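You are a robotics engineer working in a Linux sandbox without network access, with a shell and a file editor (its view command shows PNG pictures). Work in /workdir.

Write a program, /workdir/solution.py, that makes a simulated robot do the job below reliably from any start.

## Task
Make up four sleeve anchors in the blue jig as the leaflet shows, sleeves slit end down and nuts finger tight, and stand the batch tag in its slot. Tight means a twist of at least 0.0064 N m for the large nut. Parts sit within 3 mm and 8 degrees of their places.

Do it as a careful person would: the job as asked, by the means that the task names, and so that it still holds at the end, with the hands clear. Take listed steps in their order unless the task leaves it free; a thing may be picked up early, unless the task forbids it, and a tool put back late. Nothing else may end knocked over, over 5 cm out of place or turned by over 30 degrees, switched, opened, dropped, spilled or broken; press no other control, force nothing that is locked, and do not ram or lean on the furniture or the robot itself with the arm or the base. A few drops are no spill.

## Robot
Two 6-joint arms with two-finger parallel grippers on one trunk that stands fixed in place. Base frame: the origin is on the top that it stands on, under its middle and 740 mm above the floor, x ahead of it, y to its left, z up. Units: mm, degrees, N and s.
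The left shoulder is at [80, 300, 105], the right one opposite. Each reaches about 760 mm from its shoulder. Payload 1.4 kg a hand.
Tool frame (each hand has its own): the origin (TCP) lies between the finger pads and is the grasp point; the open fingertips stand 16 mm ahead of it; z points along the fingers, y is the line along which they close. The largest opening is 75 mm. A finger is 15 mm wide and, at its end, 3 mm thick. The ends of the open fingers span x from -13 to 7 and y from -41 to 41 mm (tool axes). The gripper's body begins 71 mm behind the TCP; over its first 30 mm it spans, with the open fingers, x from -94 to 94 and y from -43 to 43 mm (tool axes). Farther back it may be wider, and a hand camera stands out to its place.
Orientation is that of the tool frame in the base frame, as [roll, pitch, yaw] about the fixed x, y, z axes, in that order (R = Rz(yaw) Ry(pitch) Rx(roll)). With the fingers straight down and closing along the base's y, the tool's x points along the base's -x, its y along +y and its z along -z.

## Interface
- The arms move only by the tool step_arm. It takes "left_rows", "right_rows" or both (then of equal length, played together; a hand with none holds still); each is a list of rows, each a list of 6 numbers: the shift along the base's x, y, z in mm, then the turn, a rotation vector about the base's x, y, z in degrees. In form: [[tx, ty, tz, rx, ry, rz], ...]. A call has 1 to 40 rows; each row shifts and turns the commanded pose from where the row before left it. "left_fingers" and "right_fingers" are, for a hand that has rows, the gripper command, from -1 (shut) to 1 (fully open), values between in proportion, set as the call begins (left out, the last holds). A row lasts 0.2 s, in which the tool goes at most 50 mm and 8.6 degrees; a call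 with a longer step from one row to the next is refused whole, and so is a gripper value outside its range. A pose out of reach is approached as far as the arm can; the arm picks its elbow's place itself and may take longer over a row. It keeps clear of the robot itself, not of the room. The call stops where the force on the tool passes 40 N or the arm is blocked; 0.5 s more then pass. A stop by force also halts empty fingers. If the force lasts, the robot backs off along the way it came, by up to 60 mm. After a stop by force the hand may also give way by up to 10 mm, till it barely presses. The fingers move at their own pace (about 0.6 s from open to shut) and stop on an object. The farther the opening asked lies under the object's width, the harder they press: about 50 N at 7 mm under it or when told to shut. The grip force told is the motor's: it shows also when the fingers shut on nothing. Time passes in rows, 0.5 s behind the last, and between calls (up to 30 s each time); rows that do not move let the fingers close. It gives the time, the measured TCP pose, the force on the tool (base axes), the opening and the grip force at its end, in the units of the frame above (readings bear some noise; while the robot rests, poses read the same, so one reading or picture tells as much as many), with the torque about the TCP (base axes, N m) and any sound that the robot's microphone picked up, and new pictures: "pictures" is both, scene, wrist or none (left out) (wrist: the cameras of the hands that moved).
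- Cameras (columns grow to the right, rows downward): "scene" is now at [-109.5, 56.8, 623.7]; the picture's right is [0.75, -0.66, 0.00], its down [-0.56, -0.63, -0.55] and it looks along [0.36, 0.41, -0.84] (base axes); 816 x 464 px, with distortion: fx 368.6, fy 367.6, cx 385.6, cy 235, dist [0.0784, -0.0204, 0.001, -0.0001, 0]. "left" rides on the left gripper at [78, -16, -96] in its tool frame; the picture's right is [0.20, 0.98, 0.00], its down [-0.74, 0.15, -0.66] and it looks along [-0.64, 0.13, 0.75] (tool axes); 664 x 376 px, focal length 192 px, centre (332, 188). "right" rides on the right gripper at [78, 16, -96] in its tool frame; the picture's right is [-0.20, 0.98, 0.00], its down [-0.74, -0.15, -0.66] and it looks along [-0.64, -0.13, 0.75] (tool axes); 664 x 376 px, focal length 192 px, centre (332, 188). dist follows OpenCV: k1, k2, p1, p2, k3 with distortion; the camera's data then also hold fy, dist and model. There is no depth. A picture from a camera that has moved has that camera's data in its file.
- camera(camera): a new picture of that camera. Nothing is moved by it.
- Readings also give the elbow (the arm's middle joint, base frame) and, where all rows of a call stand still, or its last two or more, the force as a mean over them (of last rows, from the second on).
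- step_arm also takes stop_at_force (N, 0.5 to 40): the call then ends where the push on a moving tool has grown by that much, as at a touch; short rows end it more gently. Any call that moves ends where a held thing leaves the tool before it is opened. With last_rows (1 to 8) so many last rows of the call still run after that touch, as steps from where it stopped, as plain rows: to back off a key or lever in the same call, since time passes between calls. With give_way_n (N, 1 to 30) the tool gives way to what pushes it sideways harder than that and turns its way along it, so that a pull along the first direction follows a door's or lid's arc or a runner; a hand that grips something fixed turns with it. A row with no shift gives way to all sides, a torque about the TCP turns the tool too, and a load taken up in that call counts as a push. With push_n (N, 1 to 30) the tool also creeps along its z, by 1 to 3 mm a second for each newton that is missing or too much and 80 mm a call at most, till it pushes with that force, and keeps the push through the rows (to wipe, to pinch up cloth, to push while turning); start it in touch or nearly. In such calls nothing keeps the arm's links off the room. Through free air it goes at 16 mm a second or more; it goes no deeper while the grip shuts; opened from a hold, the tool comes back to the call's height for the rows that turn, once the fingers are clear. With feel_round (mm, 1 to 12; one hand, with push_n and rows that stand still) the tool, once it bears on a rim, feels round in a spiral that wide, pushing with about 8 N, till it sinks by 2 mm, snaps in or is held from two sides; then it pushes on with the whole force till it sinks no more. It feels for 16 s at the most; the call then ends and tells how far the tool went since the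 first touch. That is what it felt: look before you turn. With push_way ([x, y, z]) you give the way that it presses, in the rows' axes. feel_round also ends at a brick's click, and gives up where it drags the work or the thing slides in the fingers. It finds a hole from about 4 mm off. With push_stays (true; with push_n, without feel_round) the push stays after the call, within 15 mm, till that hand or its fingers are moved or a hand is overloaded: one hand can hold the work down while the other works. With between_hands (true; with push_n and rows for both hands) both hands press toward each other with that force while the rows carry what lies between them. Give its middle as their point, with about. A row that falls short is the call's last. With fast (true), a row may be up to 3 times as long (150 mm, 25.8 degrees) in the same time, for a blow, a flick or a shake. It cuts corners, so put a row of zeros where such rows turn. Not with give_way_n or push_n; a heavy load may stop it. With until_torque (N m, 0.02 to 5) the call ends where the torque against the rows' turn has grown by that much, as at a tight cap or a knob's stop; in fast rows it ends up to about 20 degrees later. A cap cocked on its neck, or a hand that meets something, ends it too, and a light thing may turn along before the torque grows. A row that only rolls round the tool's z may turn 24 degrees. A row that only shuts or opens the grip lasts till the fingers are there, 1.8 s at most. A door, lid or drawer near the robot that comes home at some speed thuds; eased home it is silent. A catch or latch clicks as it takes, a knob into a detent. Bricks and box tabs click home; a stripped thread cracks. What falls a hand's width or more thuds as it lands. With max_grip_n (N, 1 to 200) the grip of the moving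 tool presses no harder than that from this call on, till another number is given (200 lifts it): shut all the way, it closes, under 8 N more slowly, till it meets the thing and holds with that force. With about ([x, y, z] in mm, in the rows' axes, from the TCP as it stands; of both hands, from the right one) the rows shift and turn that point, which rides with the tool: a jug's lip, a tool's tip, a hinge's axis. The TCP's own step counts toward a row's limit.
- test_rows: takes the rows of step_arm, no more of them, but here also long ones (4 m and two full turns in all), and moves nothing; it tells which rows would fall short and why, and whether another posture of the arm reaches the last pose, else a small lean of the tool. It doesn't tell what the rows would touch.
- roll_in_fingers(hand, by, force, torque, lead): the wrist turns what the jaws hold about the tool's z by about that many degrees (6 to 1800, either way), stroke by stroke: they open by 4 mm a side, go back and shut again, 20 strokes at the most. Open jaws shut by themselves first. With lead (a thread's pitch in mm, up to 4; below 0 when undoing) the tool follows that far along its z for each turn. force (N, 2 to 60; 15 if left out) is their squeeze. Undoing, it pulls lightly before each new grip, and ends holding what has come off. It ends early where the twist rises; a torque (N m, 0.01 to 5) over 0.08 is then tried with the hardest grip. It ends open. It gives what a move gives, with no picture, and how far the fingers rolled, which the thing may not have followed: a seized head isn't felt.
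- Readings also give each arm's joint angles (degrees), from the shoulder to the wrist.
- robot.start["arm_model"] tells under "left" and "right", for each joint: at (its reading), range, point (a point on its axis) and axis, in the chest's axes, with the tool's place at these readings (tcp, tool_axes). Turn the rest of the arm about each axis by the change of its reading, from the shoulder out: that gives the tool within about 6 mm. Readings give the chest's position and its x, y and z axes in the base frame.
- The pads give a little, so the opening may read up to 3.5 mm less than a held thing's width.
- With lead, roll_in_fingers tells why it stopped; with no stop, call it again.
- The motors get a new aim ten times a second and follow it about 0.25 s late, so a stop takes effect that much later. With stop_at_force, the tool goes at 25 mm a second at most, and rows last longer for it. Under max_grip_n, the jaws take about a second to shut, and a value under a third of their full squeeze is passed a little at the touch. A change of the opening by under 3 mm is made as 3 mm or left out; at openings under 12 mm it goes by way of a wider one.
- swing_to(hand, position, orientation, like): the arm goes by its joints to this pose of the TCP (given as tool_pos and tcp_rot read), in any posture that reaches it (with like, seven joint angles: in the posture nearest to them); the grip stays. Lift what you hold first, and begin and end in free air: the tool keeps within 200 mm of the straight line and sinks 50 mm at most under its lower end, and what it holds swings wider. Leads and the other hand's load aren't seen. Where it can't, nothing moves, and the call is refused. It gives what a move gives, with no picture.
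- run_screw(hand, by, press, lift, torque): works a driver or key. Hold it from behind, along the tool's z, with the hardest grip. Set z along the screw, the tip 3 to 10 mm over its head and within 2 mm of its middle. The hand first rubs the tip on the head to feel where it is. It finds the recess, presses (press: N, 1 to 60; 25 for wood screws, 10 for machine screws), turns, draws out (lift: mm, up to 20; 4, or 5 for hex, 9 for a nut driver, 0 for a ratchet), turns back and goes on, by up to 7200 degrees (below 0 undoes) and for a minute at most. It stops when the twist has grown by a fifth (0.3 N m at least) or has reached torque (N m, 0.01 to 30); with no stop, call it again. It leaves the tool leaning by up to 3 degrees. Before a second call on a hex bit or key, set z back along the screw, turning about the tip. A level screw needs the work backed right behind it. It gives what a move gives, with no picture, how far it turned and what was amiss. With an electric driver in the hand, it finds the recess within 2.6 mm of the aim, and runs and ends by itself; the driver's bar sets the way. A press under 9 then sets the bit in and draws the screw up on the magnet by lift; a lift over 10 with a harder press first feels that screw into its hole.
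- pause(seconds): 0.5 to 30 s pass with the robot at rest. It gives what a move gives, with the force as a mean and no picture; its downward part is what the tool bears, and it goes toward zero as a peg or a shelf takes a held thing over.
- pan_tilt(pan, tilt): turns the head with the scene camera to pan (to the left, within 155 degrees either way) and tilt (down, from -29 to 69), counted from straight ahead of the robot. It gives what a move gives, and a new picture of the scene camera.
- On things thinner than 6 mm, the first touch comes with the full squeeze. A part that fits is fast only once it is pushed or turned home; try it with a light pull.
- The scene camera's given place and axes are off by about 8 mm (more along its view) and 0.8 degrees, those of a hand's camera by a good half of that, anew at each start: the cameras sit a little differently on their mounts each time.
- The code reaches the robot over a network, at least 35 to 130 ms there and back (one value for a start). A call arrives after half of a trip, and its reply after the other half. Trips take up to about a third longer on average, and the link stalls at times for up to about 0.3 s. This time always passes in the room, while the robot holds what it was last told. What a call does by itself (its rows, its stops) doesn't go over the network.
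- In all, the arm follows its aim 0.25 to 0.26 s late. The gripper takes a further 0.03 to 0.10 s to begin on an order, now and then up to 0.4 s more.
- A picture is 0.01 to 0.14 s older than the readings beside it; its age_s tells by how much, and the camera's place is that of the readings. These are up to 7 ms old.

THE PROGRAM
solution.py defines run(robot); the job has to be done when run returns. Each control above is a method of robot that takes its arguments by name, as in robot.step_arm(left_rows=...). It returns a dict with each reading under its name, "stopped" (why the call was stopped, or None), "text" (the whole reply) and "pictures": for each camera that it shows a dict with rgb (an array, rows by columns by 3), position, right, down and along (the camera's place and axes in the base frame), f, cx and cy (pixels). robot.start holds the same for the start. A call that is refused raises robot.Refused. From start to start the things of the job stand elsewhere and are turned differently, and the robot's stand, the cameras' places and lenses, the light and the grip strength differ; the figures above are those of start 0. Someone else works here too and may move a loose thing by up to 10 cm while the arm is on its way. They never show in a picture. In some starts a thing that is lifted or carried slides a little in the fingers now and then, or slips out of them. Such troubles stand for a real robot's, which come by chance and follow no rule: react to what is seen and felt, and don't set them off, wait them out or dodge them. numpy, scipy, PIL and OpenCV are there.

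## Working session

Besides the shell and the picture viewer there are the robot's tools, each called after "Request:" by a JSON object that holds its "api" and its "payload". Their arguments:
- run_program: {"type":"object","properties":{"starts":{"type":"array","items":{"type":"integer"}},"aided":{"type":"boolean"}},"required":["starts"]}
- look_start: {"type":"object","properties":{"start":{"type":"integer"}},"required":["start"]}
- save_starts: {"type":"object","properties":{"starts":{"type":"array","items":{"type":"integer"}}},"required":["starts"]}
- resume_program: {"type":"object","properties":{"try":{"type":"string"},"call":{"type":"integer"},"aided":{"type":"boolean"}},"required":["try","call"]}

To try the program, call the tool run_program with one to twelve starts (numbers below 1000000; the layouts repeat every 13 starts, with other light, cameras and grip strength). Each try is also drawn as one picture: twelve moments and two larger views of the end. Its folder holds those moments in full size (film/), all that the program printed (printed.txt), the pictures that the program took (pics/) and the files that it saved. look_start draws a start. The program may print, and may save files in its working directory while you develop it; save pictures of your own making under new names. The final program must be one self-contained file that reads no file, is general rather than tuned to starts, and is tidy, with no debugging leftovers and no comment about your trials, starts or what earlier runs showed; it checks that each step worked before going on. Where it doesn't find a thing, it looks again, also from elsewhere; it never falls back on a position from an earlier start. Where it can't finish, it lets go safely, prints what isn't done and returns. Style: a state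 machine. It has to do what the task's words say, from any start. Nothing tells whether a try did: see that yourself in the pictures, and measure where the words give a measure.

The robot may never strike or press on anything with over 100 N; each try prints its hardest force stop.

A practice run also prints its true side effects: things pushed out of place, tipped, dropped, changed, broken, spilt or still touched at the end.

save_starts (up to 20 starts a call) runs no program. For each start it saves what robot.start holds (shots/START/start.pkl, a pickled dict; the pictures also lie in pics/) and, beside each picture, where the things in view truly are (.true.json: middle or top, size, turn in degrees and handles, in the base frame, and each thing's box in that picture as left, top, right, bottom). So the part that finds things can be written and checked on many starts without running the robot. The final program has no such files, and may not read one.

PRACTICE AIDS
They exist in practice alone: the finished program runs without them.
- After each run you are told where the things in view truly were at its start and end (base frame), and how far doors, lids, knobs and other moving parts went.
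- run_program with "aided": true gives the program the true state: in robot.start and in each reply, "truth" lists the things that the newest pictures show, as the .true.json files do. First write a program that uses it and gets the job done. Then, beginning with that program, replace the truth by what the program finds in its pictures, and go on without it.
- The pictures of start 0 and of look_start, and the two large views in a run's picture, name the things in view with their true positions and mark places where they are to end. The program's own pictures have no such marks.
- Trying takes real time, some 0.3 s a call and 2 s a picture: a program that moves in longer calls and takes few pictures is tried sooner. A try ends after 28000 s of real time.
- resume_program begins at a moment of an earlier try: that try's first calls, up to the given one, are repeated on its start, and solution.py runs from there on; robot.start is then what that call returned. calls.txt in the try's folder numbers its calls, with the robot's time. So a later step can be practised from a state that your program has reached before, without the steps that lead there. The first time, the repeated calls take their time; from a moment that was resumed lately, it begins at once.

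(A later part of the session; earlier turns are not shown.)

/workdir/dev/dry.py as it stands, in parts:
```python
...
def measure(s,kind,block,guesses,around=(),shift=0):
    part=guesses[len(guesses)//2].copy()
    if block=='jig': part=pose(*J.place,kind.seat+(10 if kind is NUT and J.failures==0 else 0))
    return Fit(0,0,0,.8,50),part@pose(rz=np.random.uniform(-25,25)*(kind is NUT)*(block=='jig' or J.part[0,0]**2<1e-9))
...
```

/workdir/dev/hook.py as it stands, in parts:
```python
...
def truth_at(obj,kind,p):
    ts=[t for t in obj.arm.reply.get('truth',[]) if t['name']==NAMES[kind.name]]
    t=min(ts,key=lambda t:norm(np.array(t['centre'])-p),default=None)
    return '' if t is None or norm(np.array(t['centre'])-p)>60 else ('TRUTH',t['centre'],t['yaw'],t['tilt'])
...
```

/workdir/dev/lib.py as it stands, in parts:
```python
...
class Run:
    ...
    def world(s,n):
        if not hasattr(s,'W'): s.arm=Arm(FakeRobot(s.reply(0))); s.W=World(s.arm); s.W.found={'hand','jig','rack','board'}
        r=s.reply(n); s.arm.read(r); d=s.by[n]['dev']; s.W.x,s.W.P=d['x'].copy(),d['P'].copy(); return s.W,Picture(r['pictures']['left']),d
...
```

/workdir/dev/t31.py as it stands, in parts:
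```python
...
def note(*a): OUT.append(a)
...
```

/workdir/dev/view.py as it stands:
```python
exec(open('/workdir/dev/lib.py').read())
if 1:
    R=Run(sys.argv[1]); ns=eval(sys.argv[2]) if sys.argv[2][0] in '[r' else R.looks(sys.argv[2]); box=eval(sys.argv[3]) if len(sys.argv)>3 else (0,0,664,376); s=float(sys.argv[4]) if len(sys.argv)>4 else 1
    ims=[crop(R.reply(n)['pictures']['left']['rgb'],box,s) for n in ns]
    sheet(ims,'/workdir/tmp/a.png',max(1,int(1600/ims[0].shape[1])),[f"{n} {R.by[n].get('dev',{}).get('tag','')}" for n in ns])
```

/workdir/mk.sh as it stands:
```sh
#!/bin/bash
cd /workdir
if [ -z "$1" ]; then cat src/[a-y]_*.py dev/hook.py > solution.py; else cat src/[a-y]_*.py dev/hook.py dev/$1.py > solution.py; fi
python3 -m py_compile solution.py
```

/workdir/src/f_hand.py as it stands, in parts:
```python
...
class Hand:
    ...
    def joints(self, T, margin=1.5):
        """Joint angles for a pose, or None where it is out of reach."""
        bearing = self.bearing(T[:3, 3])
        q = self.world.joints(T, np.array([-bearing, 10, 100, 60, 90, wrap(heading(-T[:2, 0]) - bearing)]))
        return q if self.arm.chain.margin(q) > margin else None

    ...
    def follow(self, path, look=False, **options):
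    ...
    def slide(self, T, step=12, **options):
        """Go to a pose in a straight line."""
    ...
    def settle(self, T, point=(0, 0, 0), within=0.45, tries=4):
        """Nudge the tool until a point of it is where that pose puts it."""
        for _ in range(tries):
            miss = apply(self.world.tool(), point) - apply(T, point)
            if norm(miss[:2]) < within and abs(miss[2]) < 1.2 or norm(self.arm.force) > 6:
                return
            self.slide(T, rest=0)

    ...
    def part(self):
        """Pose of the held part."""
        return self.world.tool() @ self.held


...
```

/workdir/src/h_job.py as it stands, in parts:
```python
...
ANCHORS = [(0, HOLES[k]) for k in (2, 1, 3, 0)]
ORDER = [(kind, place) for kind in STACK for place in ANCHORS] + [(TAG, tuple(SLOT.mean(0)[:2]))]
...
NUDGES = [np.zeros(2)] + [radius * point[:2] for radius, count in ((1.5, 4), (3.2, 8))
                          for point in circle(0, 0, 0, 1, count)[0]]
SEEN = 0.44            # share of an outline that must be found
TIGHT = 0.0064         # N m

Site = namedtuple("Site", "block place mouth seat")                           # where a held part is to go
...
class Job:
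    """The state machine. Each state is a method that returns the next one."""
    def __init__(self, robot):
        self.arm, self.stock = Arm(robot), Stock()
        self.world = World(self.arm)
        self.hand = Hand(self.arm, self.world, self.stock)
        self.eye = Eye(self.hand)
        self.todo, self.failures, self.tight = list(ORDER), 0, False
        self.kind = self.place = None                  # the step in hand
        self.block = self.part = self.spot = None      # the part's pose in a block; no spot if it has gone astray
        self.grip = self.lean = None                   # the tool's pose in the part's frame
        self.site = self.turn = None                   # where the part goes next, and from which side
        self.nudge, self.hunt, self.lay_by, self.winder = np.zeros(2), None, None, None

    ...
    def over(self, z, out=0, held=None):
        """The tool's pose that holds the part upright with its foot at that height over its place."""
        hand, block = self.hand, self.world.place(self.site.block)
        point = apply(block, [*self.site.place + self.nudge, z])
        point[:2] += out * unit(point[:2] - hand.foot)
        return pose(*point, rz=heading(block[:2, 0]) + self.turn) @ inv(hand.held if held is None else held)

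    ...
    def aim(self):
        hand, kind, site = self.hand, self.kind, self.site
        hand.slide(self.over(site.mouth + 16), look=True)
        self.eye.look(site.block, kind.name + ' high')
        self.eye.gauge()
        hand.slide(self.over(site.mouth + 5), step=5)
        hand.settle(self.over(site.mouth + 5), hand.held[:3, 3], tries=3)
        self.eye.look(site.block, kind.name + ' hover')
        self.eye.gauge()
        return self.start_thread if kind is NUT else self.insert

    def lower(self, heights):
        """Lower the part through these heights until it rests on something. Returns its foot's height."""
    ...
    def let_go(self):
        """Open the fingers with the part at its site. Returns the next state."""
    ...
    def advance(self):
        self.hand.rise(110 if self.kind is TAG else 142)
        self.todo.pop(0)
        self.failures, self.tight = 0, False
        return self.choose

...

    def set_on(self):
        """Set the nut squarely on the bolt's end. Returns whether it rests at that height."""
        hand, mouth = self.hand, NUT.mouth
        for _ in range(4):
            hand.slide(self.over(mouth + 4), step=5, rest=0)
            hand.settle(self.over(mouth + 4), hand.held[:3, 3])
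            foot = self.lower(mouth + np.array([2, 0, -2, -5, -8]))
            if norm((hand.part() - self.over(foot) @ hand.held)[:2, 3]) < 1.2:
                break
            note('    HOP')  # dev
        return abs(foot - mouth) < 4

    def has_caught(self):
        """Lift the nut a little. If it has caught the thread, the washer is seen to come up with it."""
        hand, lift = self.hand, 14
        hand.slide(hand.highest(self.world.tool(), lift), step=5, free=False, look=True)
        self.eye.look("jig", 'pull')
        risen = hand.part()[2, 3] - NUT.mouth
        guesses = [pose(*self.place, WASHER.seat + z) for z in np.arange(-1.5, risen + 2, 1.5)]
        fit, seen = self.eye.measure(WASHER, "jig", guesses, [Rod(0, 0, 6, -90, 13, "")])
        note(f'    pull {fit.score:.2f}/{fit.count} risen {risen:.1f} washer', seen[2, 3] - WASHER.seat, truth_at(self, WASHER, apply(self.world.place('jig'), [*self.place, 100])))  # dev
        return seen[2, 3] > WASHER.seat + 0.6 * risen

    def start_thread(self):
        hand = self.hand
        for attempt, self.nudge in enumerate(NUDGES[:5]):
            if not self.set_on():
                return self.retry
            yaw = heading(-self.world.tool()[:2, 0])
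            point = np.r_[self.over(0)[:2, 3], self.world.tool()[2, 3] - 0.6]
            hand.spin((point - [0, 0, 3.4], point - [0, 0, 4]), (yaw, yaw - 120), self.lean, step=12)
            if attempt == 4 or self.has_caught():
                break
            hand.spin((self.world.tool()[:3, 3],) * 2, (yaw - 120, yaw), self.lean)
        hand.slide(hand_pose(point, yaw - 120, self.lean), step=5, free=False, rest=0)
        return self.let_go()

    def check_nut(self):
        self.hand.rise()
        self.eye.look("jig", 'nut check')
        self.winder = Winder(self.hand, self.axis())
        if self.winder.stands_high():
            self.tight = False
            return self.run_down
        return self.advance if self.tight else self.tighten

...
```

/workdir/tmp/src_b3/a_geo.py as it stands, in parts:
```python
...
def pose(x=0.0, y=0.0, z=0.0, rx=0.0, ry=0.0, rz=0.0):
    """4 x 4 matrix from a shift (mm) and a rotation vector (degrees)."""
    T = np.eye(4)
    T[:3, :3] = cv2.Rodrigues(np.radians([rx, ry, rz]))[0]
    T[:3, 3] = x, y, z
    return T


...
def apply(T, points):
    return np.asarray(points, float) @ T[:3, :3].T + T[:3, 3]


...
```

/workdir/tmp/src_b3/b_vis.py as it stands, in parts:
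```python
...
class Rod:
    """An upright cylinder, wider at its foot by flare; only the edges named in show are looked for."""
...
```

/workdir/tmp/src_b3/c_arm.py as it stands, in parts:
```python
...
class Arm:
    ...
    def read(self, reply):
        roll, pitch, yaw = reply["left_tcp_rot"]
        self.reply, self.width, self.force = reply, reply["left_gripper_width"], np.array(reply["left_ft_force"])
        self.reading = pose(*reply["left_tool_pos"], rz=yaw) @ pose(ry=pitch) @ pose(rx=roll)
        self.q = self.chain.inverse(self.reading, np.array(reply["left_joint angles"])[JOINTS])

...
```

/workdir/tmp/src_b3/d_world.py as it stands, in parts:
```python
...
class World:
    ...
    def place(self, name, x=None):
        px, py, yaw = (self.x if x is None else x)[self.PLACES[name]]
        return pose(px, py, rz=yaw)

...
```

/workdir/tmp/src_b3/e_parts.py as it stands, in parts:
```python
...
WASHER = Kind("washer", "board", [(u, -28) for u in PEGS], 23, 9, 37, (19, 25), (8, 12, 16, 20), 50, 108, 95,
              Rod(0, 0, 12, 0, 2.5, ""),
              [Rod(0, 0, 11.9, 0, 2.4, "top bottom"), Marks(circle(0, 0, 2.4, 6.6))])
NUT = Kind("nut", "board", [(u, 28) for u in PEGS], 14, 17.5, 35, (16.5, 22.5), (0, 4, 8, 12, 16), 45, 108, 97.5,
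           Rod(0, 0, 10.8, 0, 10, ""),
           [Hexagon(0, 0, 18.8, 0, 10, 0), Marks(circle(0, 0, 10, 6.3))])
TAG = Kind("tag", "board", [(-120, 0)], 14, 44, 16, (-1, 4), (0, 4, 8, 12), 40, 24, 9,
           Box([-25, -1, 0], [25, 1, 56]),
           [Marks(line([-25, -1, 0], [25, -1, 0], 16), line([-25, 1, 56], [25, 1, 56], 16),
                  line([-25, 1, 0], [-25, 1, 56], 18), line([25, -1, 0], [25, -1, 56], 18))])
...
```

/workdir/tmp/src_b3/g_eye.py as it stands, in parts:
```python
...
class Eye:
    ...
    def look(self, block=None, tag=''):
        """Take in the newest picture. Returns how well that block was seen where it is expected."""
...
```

```bash
cd /workdir; python3 - <<'E'
p='src/h_job.py'; s=open(p).read()
s=s.replace("return self.start_thread if kind is NUT else self.insert","return self.set_on if kind is NUT else self.insert")
old=s[s.index("    def set_on(self):"):s.index("    def check_nut(self):")]
new='''    def set_on(self):
        """Set the nut squarely on the bolt's end."""
        hand, mouth, self.nudge = self.hand, NUT.mouth, NUDGES[self.false_starts]
        for _ in range(4):
            hand.slide(self.over(mouth + 4), step=5, rest=0)
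            hand.settle(self.over(mouth + 4), hand.held[:3, 3])
            foot = self.lower(mouth + np.array([2, 0, -2, -5, -8]))
            if norm((hand.part() - self.over(foot) @ hand.held)[:2, 3]) < 1.2:
                break
            note('    HOP')  # dev
        return self.start_thread if abs(foot - mouth) < 4 else self.retry

    def twirl(self, by, z):
        """Turn the held nut about the bolt, aiming its foot at that height."""
        path = []
        for self.turn in self.turn + np.linspace(0, by, 11)[1:]:
            path.append(self.hand.joints(self.over(z), 0.3))
        self.hand.follow(path, free=False, fast=True)

    def has_caught(self):
        """Lift the nut a little. If it has caught the thread, the washer is seen to come up with it."""
        self.hand.slide(self.over(NUT.mouth + PULL), step=5, free=False, look=True)
        self.eye.look("jig", 'pull')
        guesses = [pose(*self.place, WASHER.seat + z) for z in np.arange(-1.5, PULL + 2, 1.5)]
        fit, seen = self.eye.measure(WASHER, "jig", guesses, [Rod(0, 0, 6, -90, 13, "")])
        note(f'    pull {fit.score:.2f}/{fit.count} risen', self.hand.part()[2, 3] - NUT.mouth, 'washer', seen[2, 3] - WASHER.seat, truth_at(self, WASHER, apply(self.world.place('jig'), [*self.place, 100])))  # dev
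        return seen[2, 3] > WASHER.seat + 0.6 * PULL

    def start_thread(self):
        foot = self.hand.part()[2, 3]
        with suppress(Stopped):
            self.twirl(-120, foot - 4.3)
            if self.false_starts < 4 and not self.has_caught():
                self.false_starts += 1
                self.twirl(120, NUT.mouth + PULL)
                return self.set_on
            self.hand.slide(self.over(foot - 0.6), step=5, free=False, rest=0)
        return self.let_go()

'''
s=s.replace(old,new)
s=s.replace('''TIGHT = 0.0064         # N m
''','''PULL = 14              # mm by which a started nut is lifted to try it
TIGHT = 0.0064         # N m
''')
s=s.replace("self.todo, self.failures, self.tight = list(ORDER), 0, False","self.todo, self.failures, self.false_starts, self.tight = list(ORDER), 0, 0, False")
s=s.replace("self.failures, self.tight = 0, False\n","self.failures, self.false_starts, self.tight = 0, 0, False\n")
open(p,'w').write(s)
E
cat > dev/x11.py <<'E'

Job.check_nut = Job.advance
ORDER[:]=[(k,p) for k,p in ORDER if k is not TAG]
_set_on=Job.set_on
def set_on(J):
    saved=NUDGES[0]
    if J.place in (ANCHORS[1],ANCHORS[3]): NUDGES[0]=np.array([3.5,2.0]) if J.place==ANCHORS[1] else np.array([-2.5,-1.0])
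    try: return _set_on(J)
    finally: NUDGES[0]=saved
Job.set_on=set_on
E
./mk.sh; sed -i 's/if block==.jig.: part=pose(\*J.place,kind.seat+(10 if kind is NUT and J.failures==0 else 0))/if block=="jig": part=pose(*J.place,kind.seat+(14 if kind is not J.kind and J.false_starts else 0))/' dev/dry.py; python3 dev/dry.py 0 4 6 8; ./mk.sh x11
```

```text
0 8 todo 0 t 1598 calls 1120 cpu 13 margin 2.6 stops 0 gaps [14.05, 14.36, 14.43, 14.43] {'bolt': 12, 'sleeve': 5, 'washer': 16, 'nut': 16, 'tag': -1} legs [65, 0, 0]
     20/0 20/0 20/0 20/0 20/0 20/0 20/0 20/0 8/-0 8/0 8/0 8/0 0/13 0/24 0/22 0/-19 0/-30 0/-14 0/-23 0/-2 0/4
4 8 todo 0 t 1608 calls 1122 cpu 13 margin 0.3 stops 0 gaps [6.91, 14.62, 14.74, 14.89] {'bolt': 9, 'sleeve': 5, 'washer': 16, 'nut': 17, 'tag': -1} legs [65, 0, 0]
     20/0 20/0 20/0 24/0 20/0 20/-0 20/0 24/0 8/0 8/0 8/0 8/0 0/15 0/18 0/28 0/23 0/-22 0/-16 0/-15 0/-19 0/1
6 9 todo 0 t 1602 calls 1122 cpu 12 margin 3.5 stops 0 gaps [14.54, 14.71, 14.81, 14.97] {'bolt': 10, 'sleeve': 5, 'washer': 16, 'nut': 18, 'tag': -1} legs [65, 0, 0]
     20/0 20/0 20/0 20/0 20/0 20/0 20/0 20/0 8/0 8/0 8/-0 8/0 0/3 0/17 0/17 0/-6 0/30 0/-13 0/-20 0/28 0/-14
8 8 todo 0 t 1599 calls 1120 cpu 13 margin 3.0 stops 0 gaps [14.42, 14.42, 14.45, 14.46] {'bolt': 10, 'sleeve': 4, 'washer': 12, 'nut': 18, 'tag': -1} legs [65, 0, 0]
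     20/0 20/0 20/0 20/0 20/0 20/0 20/0 20/0 8/0 8/0 8/0 8/-20 0/-6 0/-10 0/6 0/14 0/-18 0/-10 0/-28 0/-36 0/-40
```

Request:
{"api": "run_program", "payload": {"starts": [35,24,60,17], "aided": true}}

```text
start 35: the program ran to its end; ended at 913 s after 615 calls; force stops 0; side effects: none; picture: runs/030_start35/film.png
truly, at the start (base frame, mm): long anchor bolt middle [315.0, 175.0, 58.0], turned 125.0 degrees; long slit sleeve middle [349.0, 126.0, 46.0], turned 135.0 degrees; large washer middle [315.0, 630.0, 24.0], turned 122.0 degrees; long anchor bolt middle [269.0, 143.0, 58.0], turned 125.0 degrees; long slit sleeve middle [303.0, 94.0, 46.0], turned 100.0 degrees; large washer middle [268.0, 601.0, 24.0], turned 122.0 degrees; long anchor bolt middle [222.0, 112.0, 58.0], turned 125.0 degrees; long slit sleeve middle [256.0, 62.0, 46.0], turned 160.0 degrees; large washer middle [220.0, 571.0, 24.0], turned 122.0 degrees; long anchor bolt middle [176.0, 80.0, 58.0], turned 125.0 degrees; long slit sleeve middle [210.0, 30.0, 46.0], turned 125.0 degrees; large washer middle [172.0, 542.0, 24.0], turned 122.0 degrees; batch tag middle [108.0, 535.0, 42.0], turned 122.0 degrees; large nut middle [286.0, 678.0, 19.0], turned 122.0 degrees; large nut middle [238.0, 648.0, 19.0], turned 135.0 degrees; large nut middle [190.0, 619.0, 19.0], turned 148.0 degrees
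truly, at the end (base frame, mm): long slit sleeve middle [215.0, 226.0, 57.0], turned -172.0 degrees; large washer middle [215.0, 226.0, 96.0], turned 42.0 degrees; long slit sleeve middle [215.0, 394.0, 57.0], turned 115.0 degrees; large washer middle [214.0, 394.0, 96.0], turned 67.0 degrees; long slit sleeve middle [215.0, 338.0, 57.0], turned 178.0 degrees; large washer middle [216.0, 282.0, 96.0], turned 57.0 degrees; long slit sleeve middle [215.0, 282.0, 57.0], turned -145.0 degrees; large washer middle [215.0, 338.0, 96.0], turned 81.0 degrees; batch tag middle [108.0, 534.0, 42.0], turned 122.0 degrees; large nut middle [215.0, 226.0, 112.0], turned -87.0 degrees; large nut middle [215.0, 394.0, 112.0], turned 91.0 degrees; large nut middle [215.0, 282.0, 112.0], turned -8.0 degrees; large nut middle [215.0, 338.0, 112.0], turned 13.0 degrees; counter tray right front ear middle [307.0, -474.0, 2.0], turned to 0.0 degrees (shut 90.0, open 0.0); counter tray right inner wall middle [215.0, -406.0, 2.0], turned to 0.0 degrees (shut 90.0, open 0.0); counter tray right wall top middle [215.0, -438.0, 2.0], turned to 0.0 degrees (shut 90.0, open 0.0)
truly, parts that move: counter tray right front ear turns from 90 (shut) to 0 (open) degrees: 0 at the start, 0 to 0 on the way, 0 at the end; counter tray right inner wall turns from 90 (shut) to 0 (open) degrees: 0 at the start, 0 to 0 on the way, 0 at the end; counter tray right wall top turns from 90 (shut) to 0 (open) degrees: 0 at the start, 0 to 0 on the way, 0 at the end

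start 24: the program ran to its end; ended at 827 s after 574 calls; force stops 0; side effects: none; picture: runs/030_start24/film.png
truly, at the start (base frame, mm): long anchor bolt middle [246.0, 115.0, 58.0], turned 118.0 degrees; long slit sleeve middle [275.0, 62.0, 46.0], turned 128.0 degrees; large washer middle [264.0, 586.0, 24.0], turned 72.0 degrees; long anchor bolt middle [197.0, 88.0, 58.0], turned 118.0 degrees; long slit sleeve middle [226.0, 35.0, 46.0], turned 93.0 degrees; large washer middle [210.0, 604.0, 24.0], turned 72.0 degrees; long anchor bolt middle [148.0, 62.0, 58.0], turned 118.0 degrees; long slit sleeve middle [176.0, 9.0, 46.0], turned 153.0 degrees; large washer middle [157.0, 621.0, 24.0], turned 72.0 degrees; long anchor bolt middle [99.0, 35.0, 58.0], turned 118.0 degrees; long slit sleeve middle [127.0, -18.0, 46.0], turned 118.0 degrees; large washer middle [104.0, 638.0, 24.0], turned 72.0 degrees; batch tag middle [57.0, 682.0, 42.0], turned 72.0 degrees; large nut middle [281.0, 640.0, 19.0], turned 72.0 degrees; large nut middle [227.0, 657.0, 19.0], turned 85.0 degrees; large nut middle [174.0, 674.0, 19.0], turned 98.0 degrees
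truly, at the end (base frame, mm): large washer middle [215.0, 226.0, 96.0], turned -1.0 degrees; long slit sleeve middle [215.0, 338.0, 57.0], turned 131.0 degrees; large washer middle [215.0, 281.0, 96.0], turned 6.0 degrees; long slit sleeve middle [215.0, 282.0, 57.0], turned -104.0 degrees; large washer middle [215.0, 337.0, 96.0], turned 20.0 degrees; long slit sleeve middle [215.0, 226.0, 57.0], turned -146.0 degrees; batch tag middle [58.0, 682.0, 42.0], turned 72.0 degrees; large nut middle [215.0, 226.0, 112.0], turned -85.0 degrees; large nut middle [215.0, 282.0, 112.0], turned -66.0 degrees; large nut middle [215.0, 337.0, 112.0], turned -46.0 degrees; red box middle [215.0, -280.0, 21.0], turned -176.0 degrees; counter tray right front ear middle [307.0, -474.0, 2.0], turned to 0.0 degrees (shut 90.0, open 0.0); counter tray right inner wall middle [215.0, -406.0, 2.0], turned to 0.0 degrees (shut 90.0, open 0.0); counter tray right wall top middle [215.0, -438.0, 2.0], turned to 0.0 degrees (shut 90.0, open 0.0); counter tray right outer wall middle [215.0, -470.0, 2.0], turned to 0.0 degrees (shut 90.0, open 0.0); counter tray front wall middle [308.0, -590.0, 2.0], turned to 0.0 degrees (shut 90.0, open 0.0)
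truly, parts that move: counter tray right front ear turns from 90 (shut) to 0 (open) degrees: 0 at the start, 0 to 0 on the way, 0 at the end; counter tray right inner wall turns from 90 (shut) to 0 (open) degrees: 0 at the start, 0 to 0 on the way, 0 at the end; counter tray right wall top turns from 90 (shut) to 0 (open) degrees: 0 at the start, 0 to 0 on the way, 0 at the end; counter tray right outer wall turns from 90 (shut) to 0 (open) degrees: 0 at the start, 0 to 0 on the way, 0 at the end; counter tray front wall turns from 90 (shut) to 0 (open) degrees: 0 at the start, 0 to 0 on the way, 0 at the end

start 60: the program ran to its end; ended at 928 s after 657 calls; force stops 0; side effects: none; picture: runs/030_start60/film.png
truly, at the start (base frame, mm): long anchor bolt middle [323.0, 21.0, 58.0], turned 123.0 degrees; long slit sleeve middle [356.0, -29.0, 46.0], turned 133.0 degrees; large washer middle [195.0, 462.0, 24.0], turned 58.0 degrees; long anchor bolt middle [276.0, -10.0, 58.0], turned 123.0 degrees; long slit sleeve middle [309.0, -60.0, 46.0], turned 98.0 degrees; large washer middle [147.0, 491.0, 24.0], turned 58.0 degrees; long anchor bolt middle [230.0, -41.0, 58.0], turned 123.0 degrees; long slit sleeve middle [263.0, -91.0, 46.0], turned 158.0 degrees; large washer middle [99.0, 521.0, 24.0], turned 58.0 degrees; long anchor bolt middle [183.0, -71.0, 58.0], turned 123.0 degrees; long slit sleeve middle [216.0, -122.0, 46.0], turned 123.0 degrees; large washer middle [52.0, 550.0, 24.0], turned 58.0 degrees; batch tag middle [17.0, 604.0, 42.0], turned 58.0 degrees; large nut middle [224.0, 509.0, 19.0], turned 58.0 degrees; large nut middle [177.0, 539.0, 19.0], turned 71.0 degrees; large nut middle [129.0, 568.0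, 19.0], turned 84.0 degrees
truly, at the end (base frame, mm): long slit sleeve middle [215.0, 295.0, 57.0], turned -100.0 degrees; large washer middle [215.0, 238.0, 96.0], turned -17.0 degrees; long slit sleeve middle [215.0, 238.0, 57.0], turned 175.0 degrees; large washer middle [215.0, 182.0, 96.0], turned -48.0 degrees; long slit sleeve middle [215.0, 182.0, 57.0], turned -134.0 degrees; large washer middle [215.0, 295.0, 96.0], turned -26.0 degrees; long slit sleeve middle [215.0, 126.0, 57.0], turned -175.0 degrees; large washer middle [215.0, 126.0, 96.0], turned -69.0 degrees; batch tag middle [17.0, 603.0, 42.0], turned 58.0 degrees; large nut middle [215.0, 238.0, 112.0], turned -82.0 degrees; large nut middle [215.0, 182.0, 112.0], turned -98.0 degrees; large nut middle [215.0, 294.0, 112.0], turned -63.0 degrees; large nut middle [215.0, 126.0, 112.0], turned -110.0 degrees; red box middle [215.0, -380.0, 21.0], turned -176.0 degrees; drilled bolt holder middle [269.0, -50.0, 17.0], turned 123.0 degrees; counter tray right inner wall middle [215.0, -506.0, 2.0], turned to 0.0 degrees (shut 90.0, open 0.0)
truly, parts that move: counter tray right inner wall turns from 90 (shut) to 0 (open) degrees: 0 at the start, 0 to 0 on the way, 0 at the end

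start 17: the program ran to its end; ended at 879 s after 940 calls; force stops 0; side effects: none; picture: runs/030_start17/film.png
truly, at the start (base frame, mm): long anchor bolt middle [317.0, -90.0, 58.0], turned 81.0 degrees; long slit sleeve middle [308.0, -149.0, 46.0], turned 91.0 degrees; large washer middle [293.0, 465.0, 24.0], turned 89.0 degrees; long anchor bolt middle [262.0, -81.0, 58.0], turned 81.0 degrees; long slit sleeve middle [252.0, -140.0, 46.0], turned 56.0 degrees; large washer middle [237.0, 467.0, 24.0], turned 89.0 degrees; long anchor bolt middle [207.0, -71.0, 58.0], turned 81.0 degrees; long slit sleeve middle [197.0, -131.0, 46.0], turned 116.0 degrees; large washer middle [181.0, 468.0, 24.0], turned 89.0 degrees; long anchor bolt middle [152.0, -62.0, 58.0], turned 81.0 degrees; long slit sleeve middle [142.0, -122.0, 46.0], turned 81.0 degrees; large washer middle [125.0, 469.0, 24.0], turned 89.0 degrees; batch tag middle [68.0, 499.0, 42.0], turned 89.0 degrees; large nut middle [294.0, 521.0, 19.0], turned 89.0 degrees; large nut middle [238.0, 523.0, 19.0], turned 102.0 degrees; large nut middle [182.0, 524.0, 19.0], turned 115.0 degrees
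truly, at the end (base frame, mm): long anchor bolt middle [165.0, 76.0, 58.0], turned 111.0 degrees; long slit sleeve middle [165.0, 76.0, 57.0], turned 126.0 degrees; large washer middle [165.0, 76.0, 96.0], turned -19.0 degrees; long anchor bolt middle [165.0, 244.0, 58.0], turned 155.0 degrees; long slit sleeve middle [165.0, 244.0, 57.0], turned 122.0 degrees; large washer middle [165.0, 244.0, 96.0], turned 54.0 degrees; long slit sleeve middle [165.0, 132.0, 57.0], turned 166.0 degrees; large washer middle [165.0, 133.0, 96.0], turned -45.0 degrees; long anchor bolt middle [165.0, 188.0, 58.0], turned 150.0 degrees; long slit sleeve middle [165.0, 188.0, 57.0], turned 153.0 degrees; large washer middle [165.0, 188.0, 96.0], turned -56.0 degrees; batch tag middle [67.0, 499.0, 42.0], turned 89.0 degrees; large nut middle [165.0, 76.0, 112.0], turned -128.0 degrees; large nut middle [165.0, 244.0, 112.0], turned -92.0 degrees; large nut middle [165.0, 132.0, 112.0], turned -121.0 degrees; large nut middle [165.0, 188.0, 112.0], turned -111.0 degrees
```

```bash
cd /workdir; for r in runs/030_*; do echo $r; awk '/^SET_ON/{f=1} /^CHECK /{f=0} f' $r/dev.txt | grep -E "SET_ON|HOP|pull [0-9]|down 103" | cut -c1-130; done; N=6 dev/sum.sh runs/030_* | cut -c1-220; python3 dev/view.py 030_start35 pull "(252,100,160,150)" 2.4
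```

```text
runs/030_start17
SET_ON nut (0, 28) t 701.00
    down 103 err [ 0.16 -0.22  5.26] [0. 0.]
    pull 0.63/32 risen 11.82 washer 15.06 ('TRUTH', [164.0, 188.0, 108.0], -56.0, 1)
SET_ON nut (0, -28) t 750.20
    down 103 err [-0.46 -0.38  5.82] [3.5 2. ]
    pull 0.69/30 risen 10.95 washer 9.06 ('TRUTH', [165.0, 134.0, 107.0], -45.0, 0)
SET_ON nut (0, 84) t 799.60
    down 103 err [ 0.56 -0.34  5.36] [0. 0.]
    pull 0.56/32 risen 12.30 washer 15.09 ('TRUTH', [164.0, 244.0, 108.0], 54.0, 1)
SET_ON nut (0, -84) t 849.50
    down 103 err [-0.17 -1.23  4.98] [-2.5 -1. ]
    HOP
    down 103 err [ 0.4  -0.82  4.68] [-2.5 -1. ]
    pull 0.47/33 risen 12.56 washer 15.11 ('TRUTH', [163.0, 77.0, 109.0], -18.0, 1)
runs/030_start24
SET_ON nut (0, 28) t 633.80
    down 103 err [-0.26  0.03  5.2 ] [0. 0.]
    pull 0.58/30 risen 13.23 washer 15.16 ('TRUTH', [214.0, 337.0, 109.0], 20.0, 0)
SET_ON nut (0, -28) t 686.70
    down 103 err [-0.49 -0.39  5.56] [3.5 2. ]
    pull 0.57/31 risen 12.54 washer 12.12 ('TRUTH', [216.0, 283.0, 109.0], 5.0, 1)
SET_ON nut (0, 84) t 738.40
    down 103 err [-0.06  0.52  4.17] [0. 0.]
    pull 0.56/30 risen 11.40 washer 13.59 ('TRUTH', [214.0, 394.0, 109.0], 0.0, 0)
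SET_ON nut (0, -84) t 789.40
    down 103 err [ 0.14 -0.38  4.46] [-2.5 -1. ]
    pull 0.62/40 risen 12.44 washer 0.05 ('TRUTH', [215.0, 227.0, 96.0], -1.0, 0)
SET_ON nut (0, -84) t 802.10
    down 103 err [-1.28  0.3   4.51] [1.5 0. ]
    HOP
    down 103 err [0.31 0.12 4.31] [1.5 0. ]
    pull 0.72/34 risen 13.85 washer 13.67 ('TRUTH', [215.0, 227.0, 111.0], -1.0, 0)
runs/030_start35
SET_ON nut (0, 28) t 683.10
    down 103 err [ 0.03 -0.33  5.49] [0. 0.]
    pull 0.42/34 risen 11.72 washer 13.48 ('TRUTH', [215.0, 338.0, 107.0], 81.0, 0)
SET_ON nut (0, -28) t 734.70
    down 103 err [ 1.16 -0.15  5.  ] [3.5 2. ]
    pull 0.41/28 risen 9.99 washer 14.95 ('TRUTH', [216.0, 283.0, 107.0], 57.0, 0)
SET_ON nut (0, 84) t 826.40
    down 103 err [0.81 0.5  3.24] [0. 0.]
    pull 0.42/35 risen 12.13 washer 15.00 ('TRUTH', [214.0, 394.0, 110.0], 67.0, 0)
SET_ON nut (0, -84) t 876.30
    down 103 err [-0.37  0.57  4.56] [-2.5 -1. ]
    pull 0.38/41 risen 12.86 washer 0.01 ('TRUTH', [215.0, 226.0, 96.0], 41.0, 0)
SET_ON nut (0, -84) t 891.40
    down 103 err [-0.58 -0.24  4.39] [1.5 0. ]
    pull 0.44/35 risen 9.29 washer 9.00 ('TRUTH', [215.0, 227.0, 106.0], 42.0, 0)
runs/030_start60
SET_ON nut (0, 28) t 735.50
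    down 103 err [ 0.85 -0.1   5.05] [0. 0.]
    pull 0.53/35 risen 10.78 washer 10.61 ('TRUTH', [214.0, 239.0, 108.0], -17.0, 1)
SET_ON nut (0, -28) t 783.70
    down 103 err [-0.43 -0.22  5.28] [3.5 2. ]
    pull 0.45/37 risen 13.43 washer 3.02 ('TRUTH', [214.0, 181.0, 96.0], -47.0, 0)
SET_ON nut (0, -28) t 797.80
    down 103 err [-0.08 -0.3   4.73] [1.5 0. ]
    pull 0.41/32 risen 11.26 washer 13.48 ('TRUTH', [215.0, 182.0, 108.0], -49.0, 1)
SET_ON nut (0, 84) t 845.70
    down 103 err [0.12 0.09 4.78] [0. 0.]
    pull 0.48/30 risen 11.02 washer 13.56 ('TRUTH', [215.0, 295.0, 107.0], -27.0, 0)
SET_ON nut (0, -84) t 894.50
    down 103 err [-0.25  0.14  5.04] [-2.5 -1. ]
    pull 0.39/41 risen 13.91 washer 0.03 ('TRUTH', [215.0, 127.0, 96.0], -74.0, 0)
SET_ON nut (0, -84) t 905.60
    down 103 err [-0.2  -0.42  4.59] [1.5 0. ]
    pull 0.50/34 risen 11.22 washer 12.03 ('TRUTH', [215.0, 127.0, 108.0], -70.0, 1)
== runs/030_start17
    HEAL jig 0.19 0.89 [-17.5   -0.34  -1.18  -0.29   1.79   0.09]
RECOVER washer (0, -28) t 555.00
   gauge min {'bolt': 0.68, 'sleeve': 0.75, 'washer': 0.56, 'nut': 0.52} jig [46, 48, 50] holder [58, 59, 60]
   inspect {'bolt': ['0.83:3.6', '0.79:2.6', '0.80:2.6', '0.74:2.4'], 'sleeve': ['0.72:2.4', '0.68:1.0', '0.70:3.9', '0.72:1.1'], 'washer': ['0.66:1.0', '0.61:1.0', '0.79:2.3', '0.61:2.5']}
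   seat {'bolt': [1.0, 0.9, 1.1, 0.9], 'sleeve': [0.9, 1.0, -0.0, 0.1], 'washer': [-0.0, -3.4, 0.3, 0.2]}
   twist []
== runs/030_start24
   gauge min {'bolt': 0.74, 'sleeve': 0.73, 'washer': 0.73, 'nut': 0.62} jig [41, 54, 56] holder [59, 64, 67]
   inspect {'bolt': ['0.74:3.6', '0.80:1.2', '0.88:2.4', '0.87:2.3'], 'sleeve': ['0.66:2.6', '0.66:1.1', '0.80:2.4', '0.78:1.0'], 'washer': ['0.77:1.1', '0.79:1.1', '0.74:1.1', '0.62:1.0']}
   seat {'bolt': [0.8, 0.7, 0.9, 0.2], 'sleeve': [0.9, 0.4, 0.5, 0.4], 'washer': [0.2, 0.0, 0.1, -1.2]}
   twist []
== runs/030_start35
   slide bolt     gauge 0.39/55 2 [ 0.27 -0.26 -0.13 -0.14 -0.2   0.  ] other 0.76/80 33 [  1.6   -0.29 -23.5   -0.13  -1.08   0.  ] ('TRUTH', [4.3, 3.8, -25.8], 2)
   slide bolt     gauge 0.60/80 20 [  1.45  -0.07 -23.98  -0.05  -1.19  -0.  ] other 0.60/80 20 [  1.44  -0.07 -24.1   -0.05  -1.11  -0.  ] ('TRUTH', [4.2, 7.7, -3.1], 2)
   slide bolt     gauge 0.55/80 16 [  0.64  -0.03 -24.19  -0.03  -0.52   0.  ] other 0.55/80 16 [  0.67  -0.03 -24.21  -0.02  -0.54   0.  ] ('TRUTH', [4.7, 6.9, -3.2], 2)
   slide bolt     gauge 0.53/80 14 [  0.6   -0.19 -24.25  -0.13  -0.44   0.  ] other 0.53/80 14 [  0.59  -0.19 -24.2   -0.13  -0.46   0.  ] ('TRUTH', [4.1, 6.9, -2.4], 1)
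   gauge min {'bolt': 0.53, 'sleeve': 0.49, 'washer': 0.42, 'nut': 0.4} jig [28, 32, 33] holder [46, 48, 48]
   inspect {'bolt': ['0.55:2.4', '0.56:1.0', '0.73:2.5', '0.65:1.0'], 'sleeve': ['0.47:4.0', '0.44:-0.5', '0.50:1.0', '0.60:2.5'], 'washer': ['0.68:2.5', '0.69:1.1', '0.59:2.4', '0.46:1.0']}
   seat {'bolt': [1.0, 2.3, 0.6, 3.0], 'sleeve': [0.3, -0.2, 1.8, -0.4], 'washer': [0.3, 0.5, 0.4, 0.7]}
   twist []
== runs/030_start60
   slide sleeve     gauge 0.49/44 6 [-0.37  0.18 -0.06  0.13  0.25  0.  ] other 0.82/49 23 [ 0.3   0.27 -6.01  0.19 -0.27  0.  ] ('TRUTH', [9.4, -2.0, -7.2], 0)
   slide sleeve     gauge 0.82/49 23 [ 0.33  0.27 -5.99  0.19 -0.31  0.  ] other 0.82/49 23 [ 0.32  0.27 -5.97  0.19 -0.3   0.  ] ('TRUTH', [9.5, -2.7, 0.0], 0)
   slide sleeve     gauge 0.81/49 23 [ 0.33  0.29 -5.99  0.2  -0.32  0.  ] other 0.81/49 23 [ 0.35  0.29 -5.99  0.2  -0.33 -0.  ] ('TRUTH', [9.2, -2.7, -0.3], 1)
   slide sleeve     gauge 0.76/51 21 [ 0.14  0.19 -6.03  0.12 -0.06  0.  ] other 0.76/51 21 [ 0.18  0.19 -6.05  0.13 -0.14 -0.  ] ('TRUTH', [9.2, -2.6, -0.7], 1)
   slide sleeve     gauge 0.53/42 8 [-0.31  0.08  0.49  0.05  0.27  0.  ] other 0.83/50 24 [-0.19  0.11 -7.66  0.06  0.14 -0.  ] ('TRUTH', [7.8, -2.2, -8.0], 1)
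   slide sleeve     gauge 0.87/50 26 [-0.3   0.07 -7.61  0.04  0.24 -0.  ] other 0.86/50 25 [-0.27  0.08 -7.66  0.04  0.23 -0.  ] ('TRUTH', [8.8, -3.2, -0.1], 1)
   slide sleeve     gauge 0.85/49 24 [-0.3   0.08 -7.61  0.04  0.26 -0.  ] other 0.84/50 25 [-0.25  0.1  -7.67  0.05  0.29  0.  ] ('TRUTH', [8.4, -3.1, 0.2], 1)
   slide sleeve     gauge 0.75/50 20 [-0.11  0.15 -7.64  0.1   0.07 -0.  ] other 0.75/50 20 [-0.07  0.16 -7.73  0.1   0.05 -0.  ] ('TRUTH', [8.3, -2.5, -0.6], 1)
   gauge min {'bolt': 0.61, 'sleeve': 0.53, 'washer': 0.39, 'nut': 0.39} jig [24, 26, 28] holder [48, 52, 53]
   inspect {'bolt': ['0.75:1.1', '0.75:2.4', '0.54:1.0', '0.78:2.4'], 'sleeve': ['0.59:1.1', '0.62:1.1', '0.48:7.0', '0.38:4.0', '0.36:1.0', '0.49:8.4', '0.38:1.0', '0.39:1.0', '0.48:2.5', '0.53:2.5'], 'washer': ['0.58:0
   seat {'bolt': [1.3, 0.9, -0.6, 1.3], 'sleeve': [0.3, 0.2, 0.4, 0.4, 0.1, 0.3], 'washer': [0.7, 0.6, 0.4, -1.1]}
   twist []
```

View /workdir/tmp/a.png

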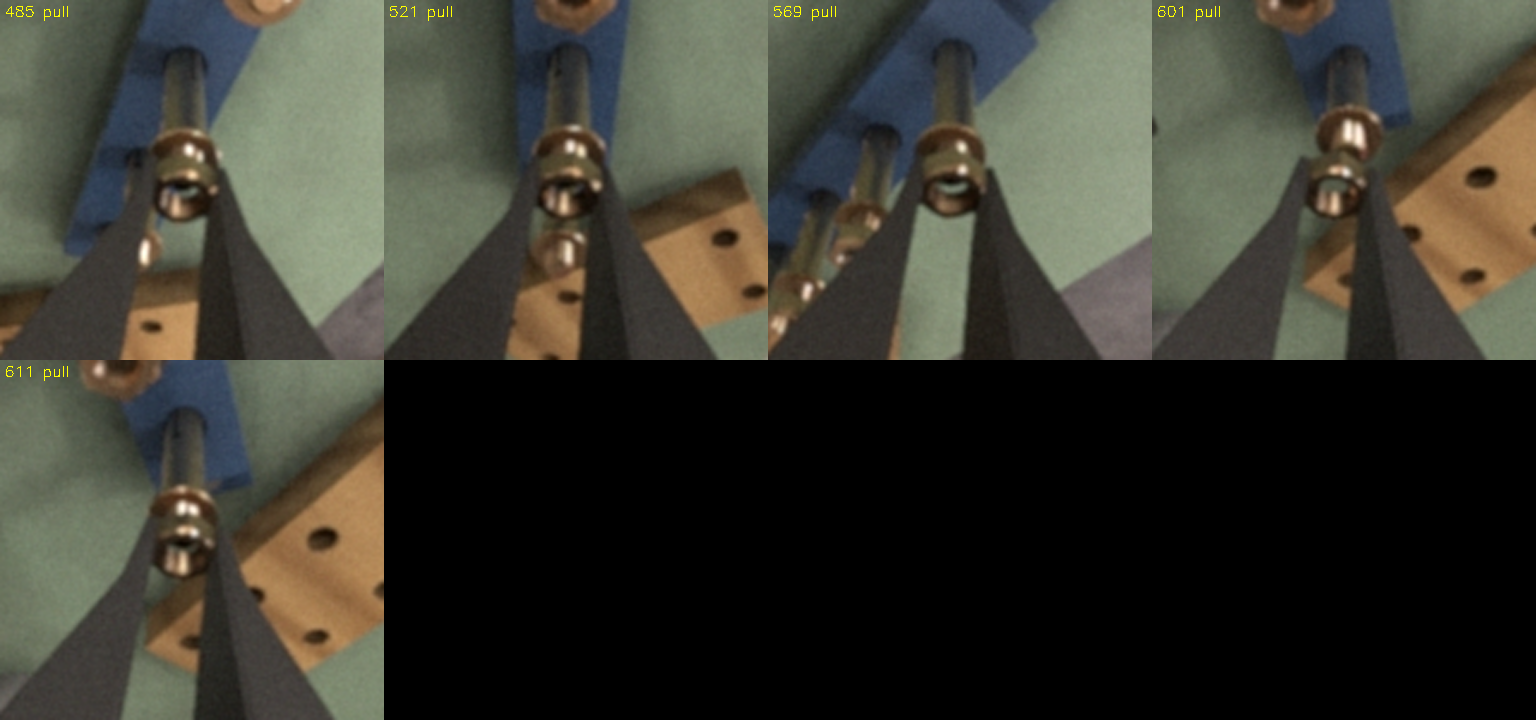

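```bash
cd /workdir; sed -i 's/WASHER.seat + 0.6 \* PULL/WASHER.seat + PULL \/ 2/' src/h_job.py; grep -vE "^      \. " runs/030_start60/dev.txt | awk '/APPROACH sleeve \(0, 84\)/{f=1} /APPROACH sleeve \(0, -84\)/{f=0} f' | grep -E "^[A-Z]|inspect|check|REFIT|seated" | cut -c1-170; echo; grep -vE "^      \. " runs/030_start17/dev.txt | grep -B14 -A10 "RECOVER washer" | cut -c1-170; grep -E "MISSING|FOUND|SEARCH" runs/030_*/dev.txt
```

```text
APPROACH sleeve (0, 84) t 317.30
REACH sleeve (0, 84) t 322.80
TAKE sleeve (0, 84) t 326.20
LIFT sleeve (0, 84) t 334.50
CARRY sleeve (0, 84) t 338.30
AIM sleeve (0, 84) t 346.00
INSERT sleeve (0, 84) t 352.00
SEAT sleeve (0, 84) t 357.40
    seated 19.37 19
CHECK sleeve (0, 84) t 367.80
  [248] sleeve check: h79 jig 56/182 shift [-0.01  0.06  0.08]
    inspect 0.48/69 [ 0.13  0.02  7.   -0.05 -0.   -0.  ] ('TRUTH', [215.0, 294.0, 57.0], -138.0, 0)
  [250] sleeve check: h95 jig 53/311 shift [-0.23  0.09  0.06]
    inspect 0.38/70 [-0.08 -0.25  4.01  0.06 -0.01 -0.  ] ('TRUTH', [215.0, 294.0, 57.0], -138.0, 0)
  [252] sleeve check: h91 jig 54/201 shift [ 0.06 -0.03 -0.08]
    inspect 0.36/69 [-0.05  0.14  1.01 -0.04  0.   -0.  ] ('TRUTH', [215.0, 294.0, 57.0], -138.0, 0)
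JUDGE sleeve (0, 84) t 380.20
    REFIT
REACH sleeve (0, 84) t 380.20
TAKE sleeve (0, 84) t 383.10
LIFT sleeve (0, 84) t 392.80
CARRY sleeve (0, 84) t 396.40
AIM sleeve (0, 84) t 399.10
INSERT sleeve (0, 84) t 405.10
SEAT sleeve (0, 84) t 408.90
    seated 19.39 19
CHECK sleeve (0, 84) t 418.90
  [291] sleeve check: h78 jig 56/181 shift [-0.01  0.    0.02]
    inspect 0.49/69 [-0.02  0.06  8.44 -0.01 -0.01  0.  ] ('TRUTH', [215.0, 294.0, 57.0], -121.0, 0)
  [293] sleeve check: h95 jig 53/310 shift [-0.24 -0.28 -0.1 ]
    inspect 0.38/70 [-0.18 -0.24  0.97  0.04 -0.05  0.  ] ('TRUTH', [215.0, 294.0, 57.0], -121.0, 0)
  [295] sleeve check: h92 jig 55/200 shift [ 0.02  0.04 -0.04]
    inspect 0.39/69 [-0.03  0.12  1.02 -0.06 -0.02 -0.  ] ('TRUTH', [215.0, 294.0, 57.0], -121.0, 0)
JUDGE sleeve (0, 84) t 431.10
    REFIT
REACH sleeve (0, 84) t 431.10
TAKE sleeve (0, 84) t 434.30
LIFT sleeve (0, 84) t 443.40
CARRY sleeve (0, 84) t 447.10
AIM sleeve (0, 84) t 450.00
INSERT sleeve (0, 84) t 454.50
SEAT sleeve (0, 84) t 465.40
    seated 19.12 19
CHECK sleeve (0, 84) t 475.80
  [340] sleeve check: h77 jig 55/179 shift [-0.08  0.07  0.06]
    inspect 0.48/69 [ 0.2  -0.03  2.49  0.02  0.07 -0.  ] ('TRUTH', [215.0, 294.0, 57.0], -99.0, 0)
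JUDGE sleeve (0, 84) t 479.30
ADVANCE sleeve (0, 84) t 479.30
CHOOSE sleeve (0, 84) t 479.30

    down 100 err [ 0.25 -0.91  5.2 ] [0.  1.5]
    HOP
    down 110 err [-0.18 -0.49 -0.45] [-1.5  0. ]
    down 108 err [ 0.28 -0.16 -0.04] [-1.5  0. ]
    down 106 err [ 0.19 -0.33  0.06] [-1.5  0. ]
    down 103 err [ 0.41 -0.83  2.44] [-1.5  0. ]
    down 100 err [ 1.14 -1.28  5.18] [-1.5  0. ]
    HOP
    down 110 err [ 0.54 -0.95  1.76] [-0.  -1.5]
    down 108 err [-0.01 -0.59  0.34] [-0.  -1.5]
    down 106 err [ 0.12  0.26 -0.54] [-0.  -1.5]
    down 103 err [ 0.19 -1.2   2.39] [-0.  -1.5]
    down 100 err [ 1.95 -2.11  5.44] [-0.  -1.5]
RETRY washer (0, -28) t 555.00
RECOVER washer (0, -28) t 555.00
CARRY washer (0, -28) t 556.20
    turn 0.00 room 10 r 191.21
    travel legs 1 gap 13.94
  [706] washer near: jig 51/93 shift [ 0.21 -0.01 -0.02]
    gauge 0.57/35 8 [-0.07  0.04 -2.59  0.02 -0.03  0.  ] other 0.60/35 9 [-0.2   0.05 -2.37  0.02  0.08 -0.  ] ('TRUTH', [8.6, 2.3, 2.4], 1)
AIM washer (0, -28) t 558.30
  [707] washer high: jig 50/126 shift [ 0.38  0.1  -0.04]
    gauge 0.60/35 9 [-0.03  0.05 -2.54  0.02  0.01 -0.  ] other 0.59/35 9 [-0.12  0.03 -2.21  0.01  0.04 -0.  ] ('TRUTH', [9.0, 2.1, 3.1], 0)
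  [711] washer hover: jig 53/128 shift [-0.38 -0.07 -0.21]
    gauge 0.55/35 7 [-0.04  0.05 -2.54  0.01  0.06 -0.  ] other 0.56/35 7 [-0.16  0.04 -2.3   0.01  0.16 -0.  ] ('TRUTH', [8.6, 2.0, 2.3], 0)
runs/030_start35/dev.txt:MISSING nut (0, 84) t 762.70
runs/030_start35/dev.txt:SEARCH nut (0, 84) t 764.90
```

```bash
cd /workdir; python3 dev/view.py 030_start60 "sleeve check" "(212,40,240,220)" 1.65
```

```text
(no output)
```

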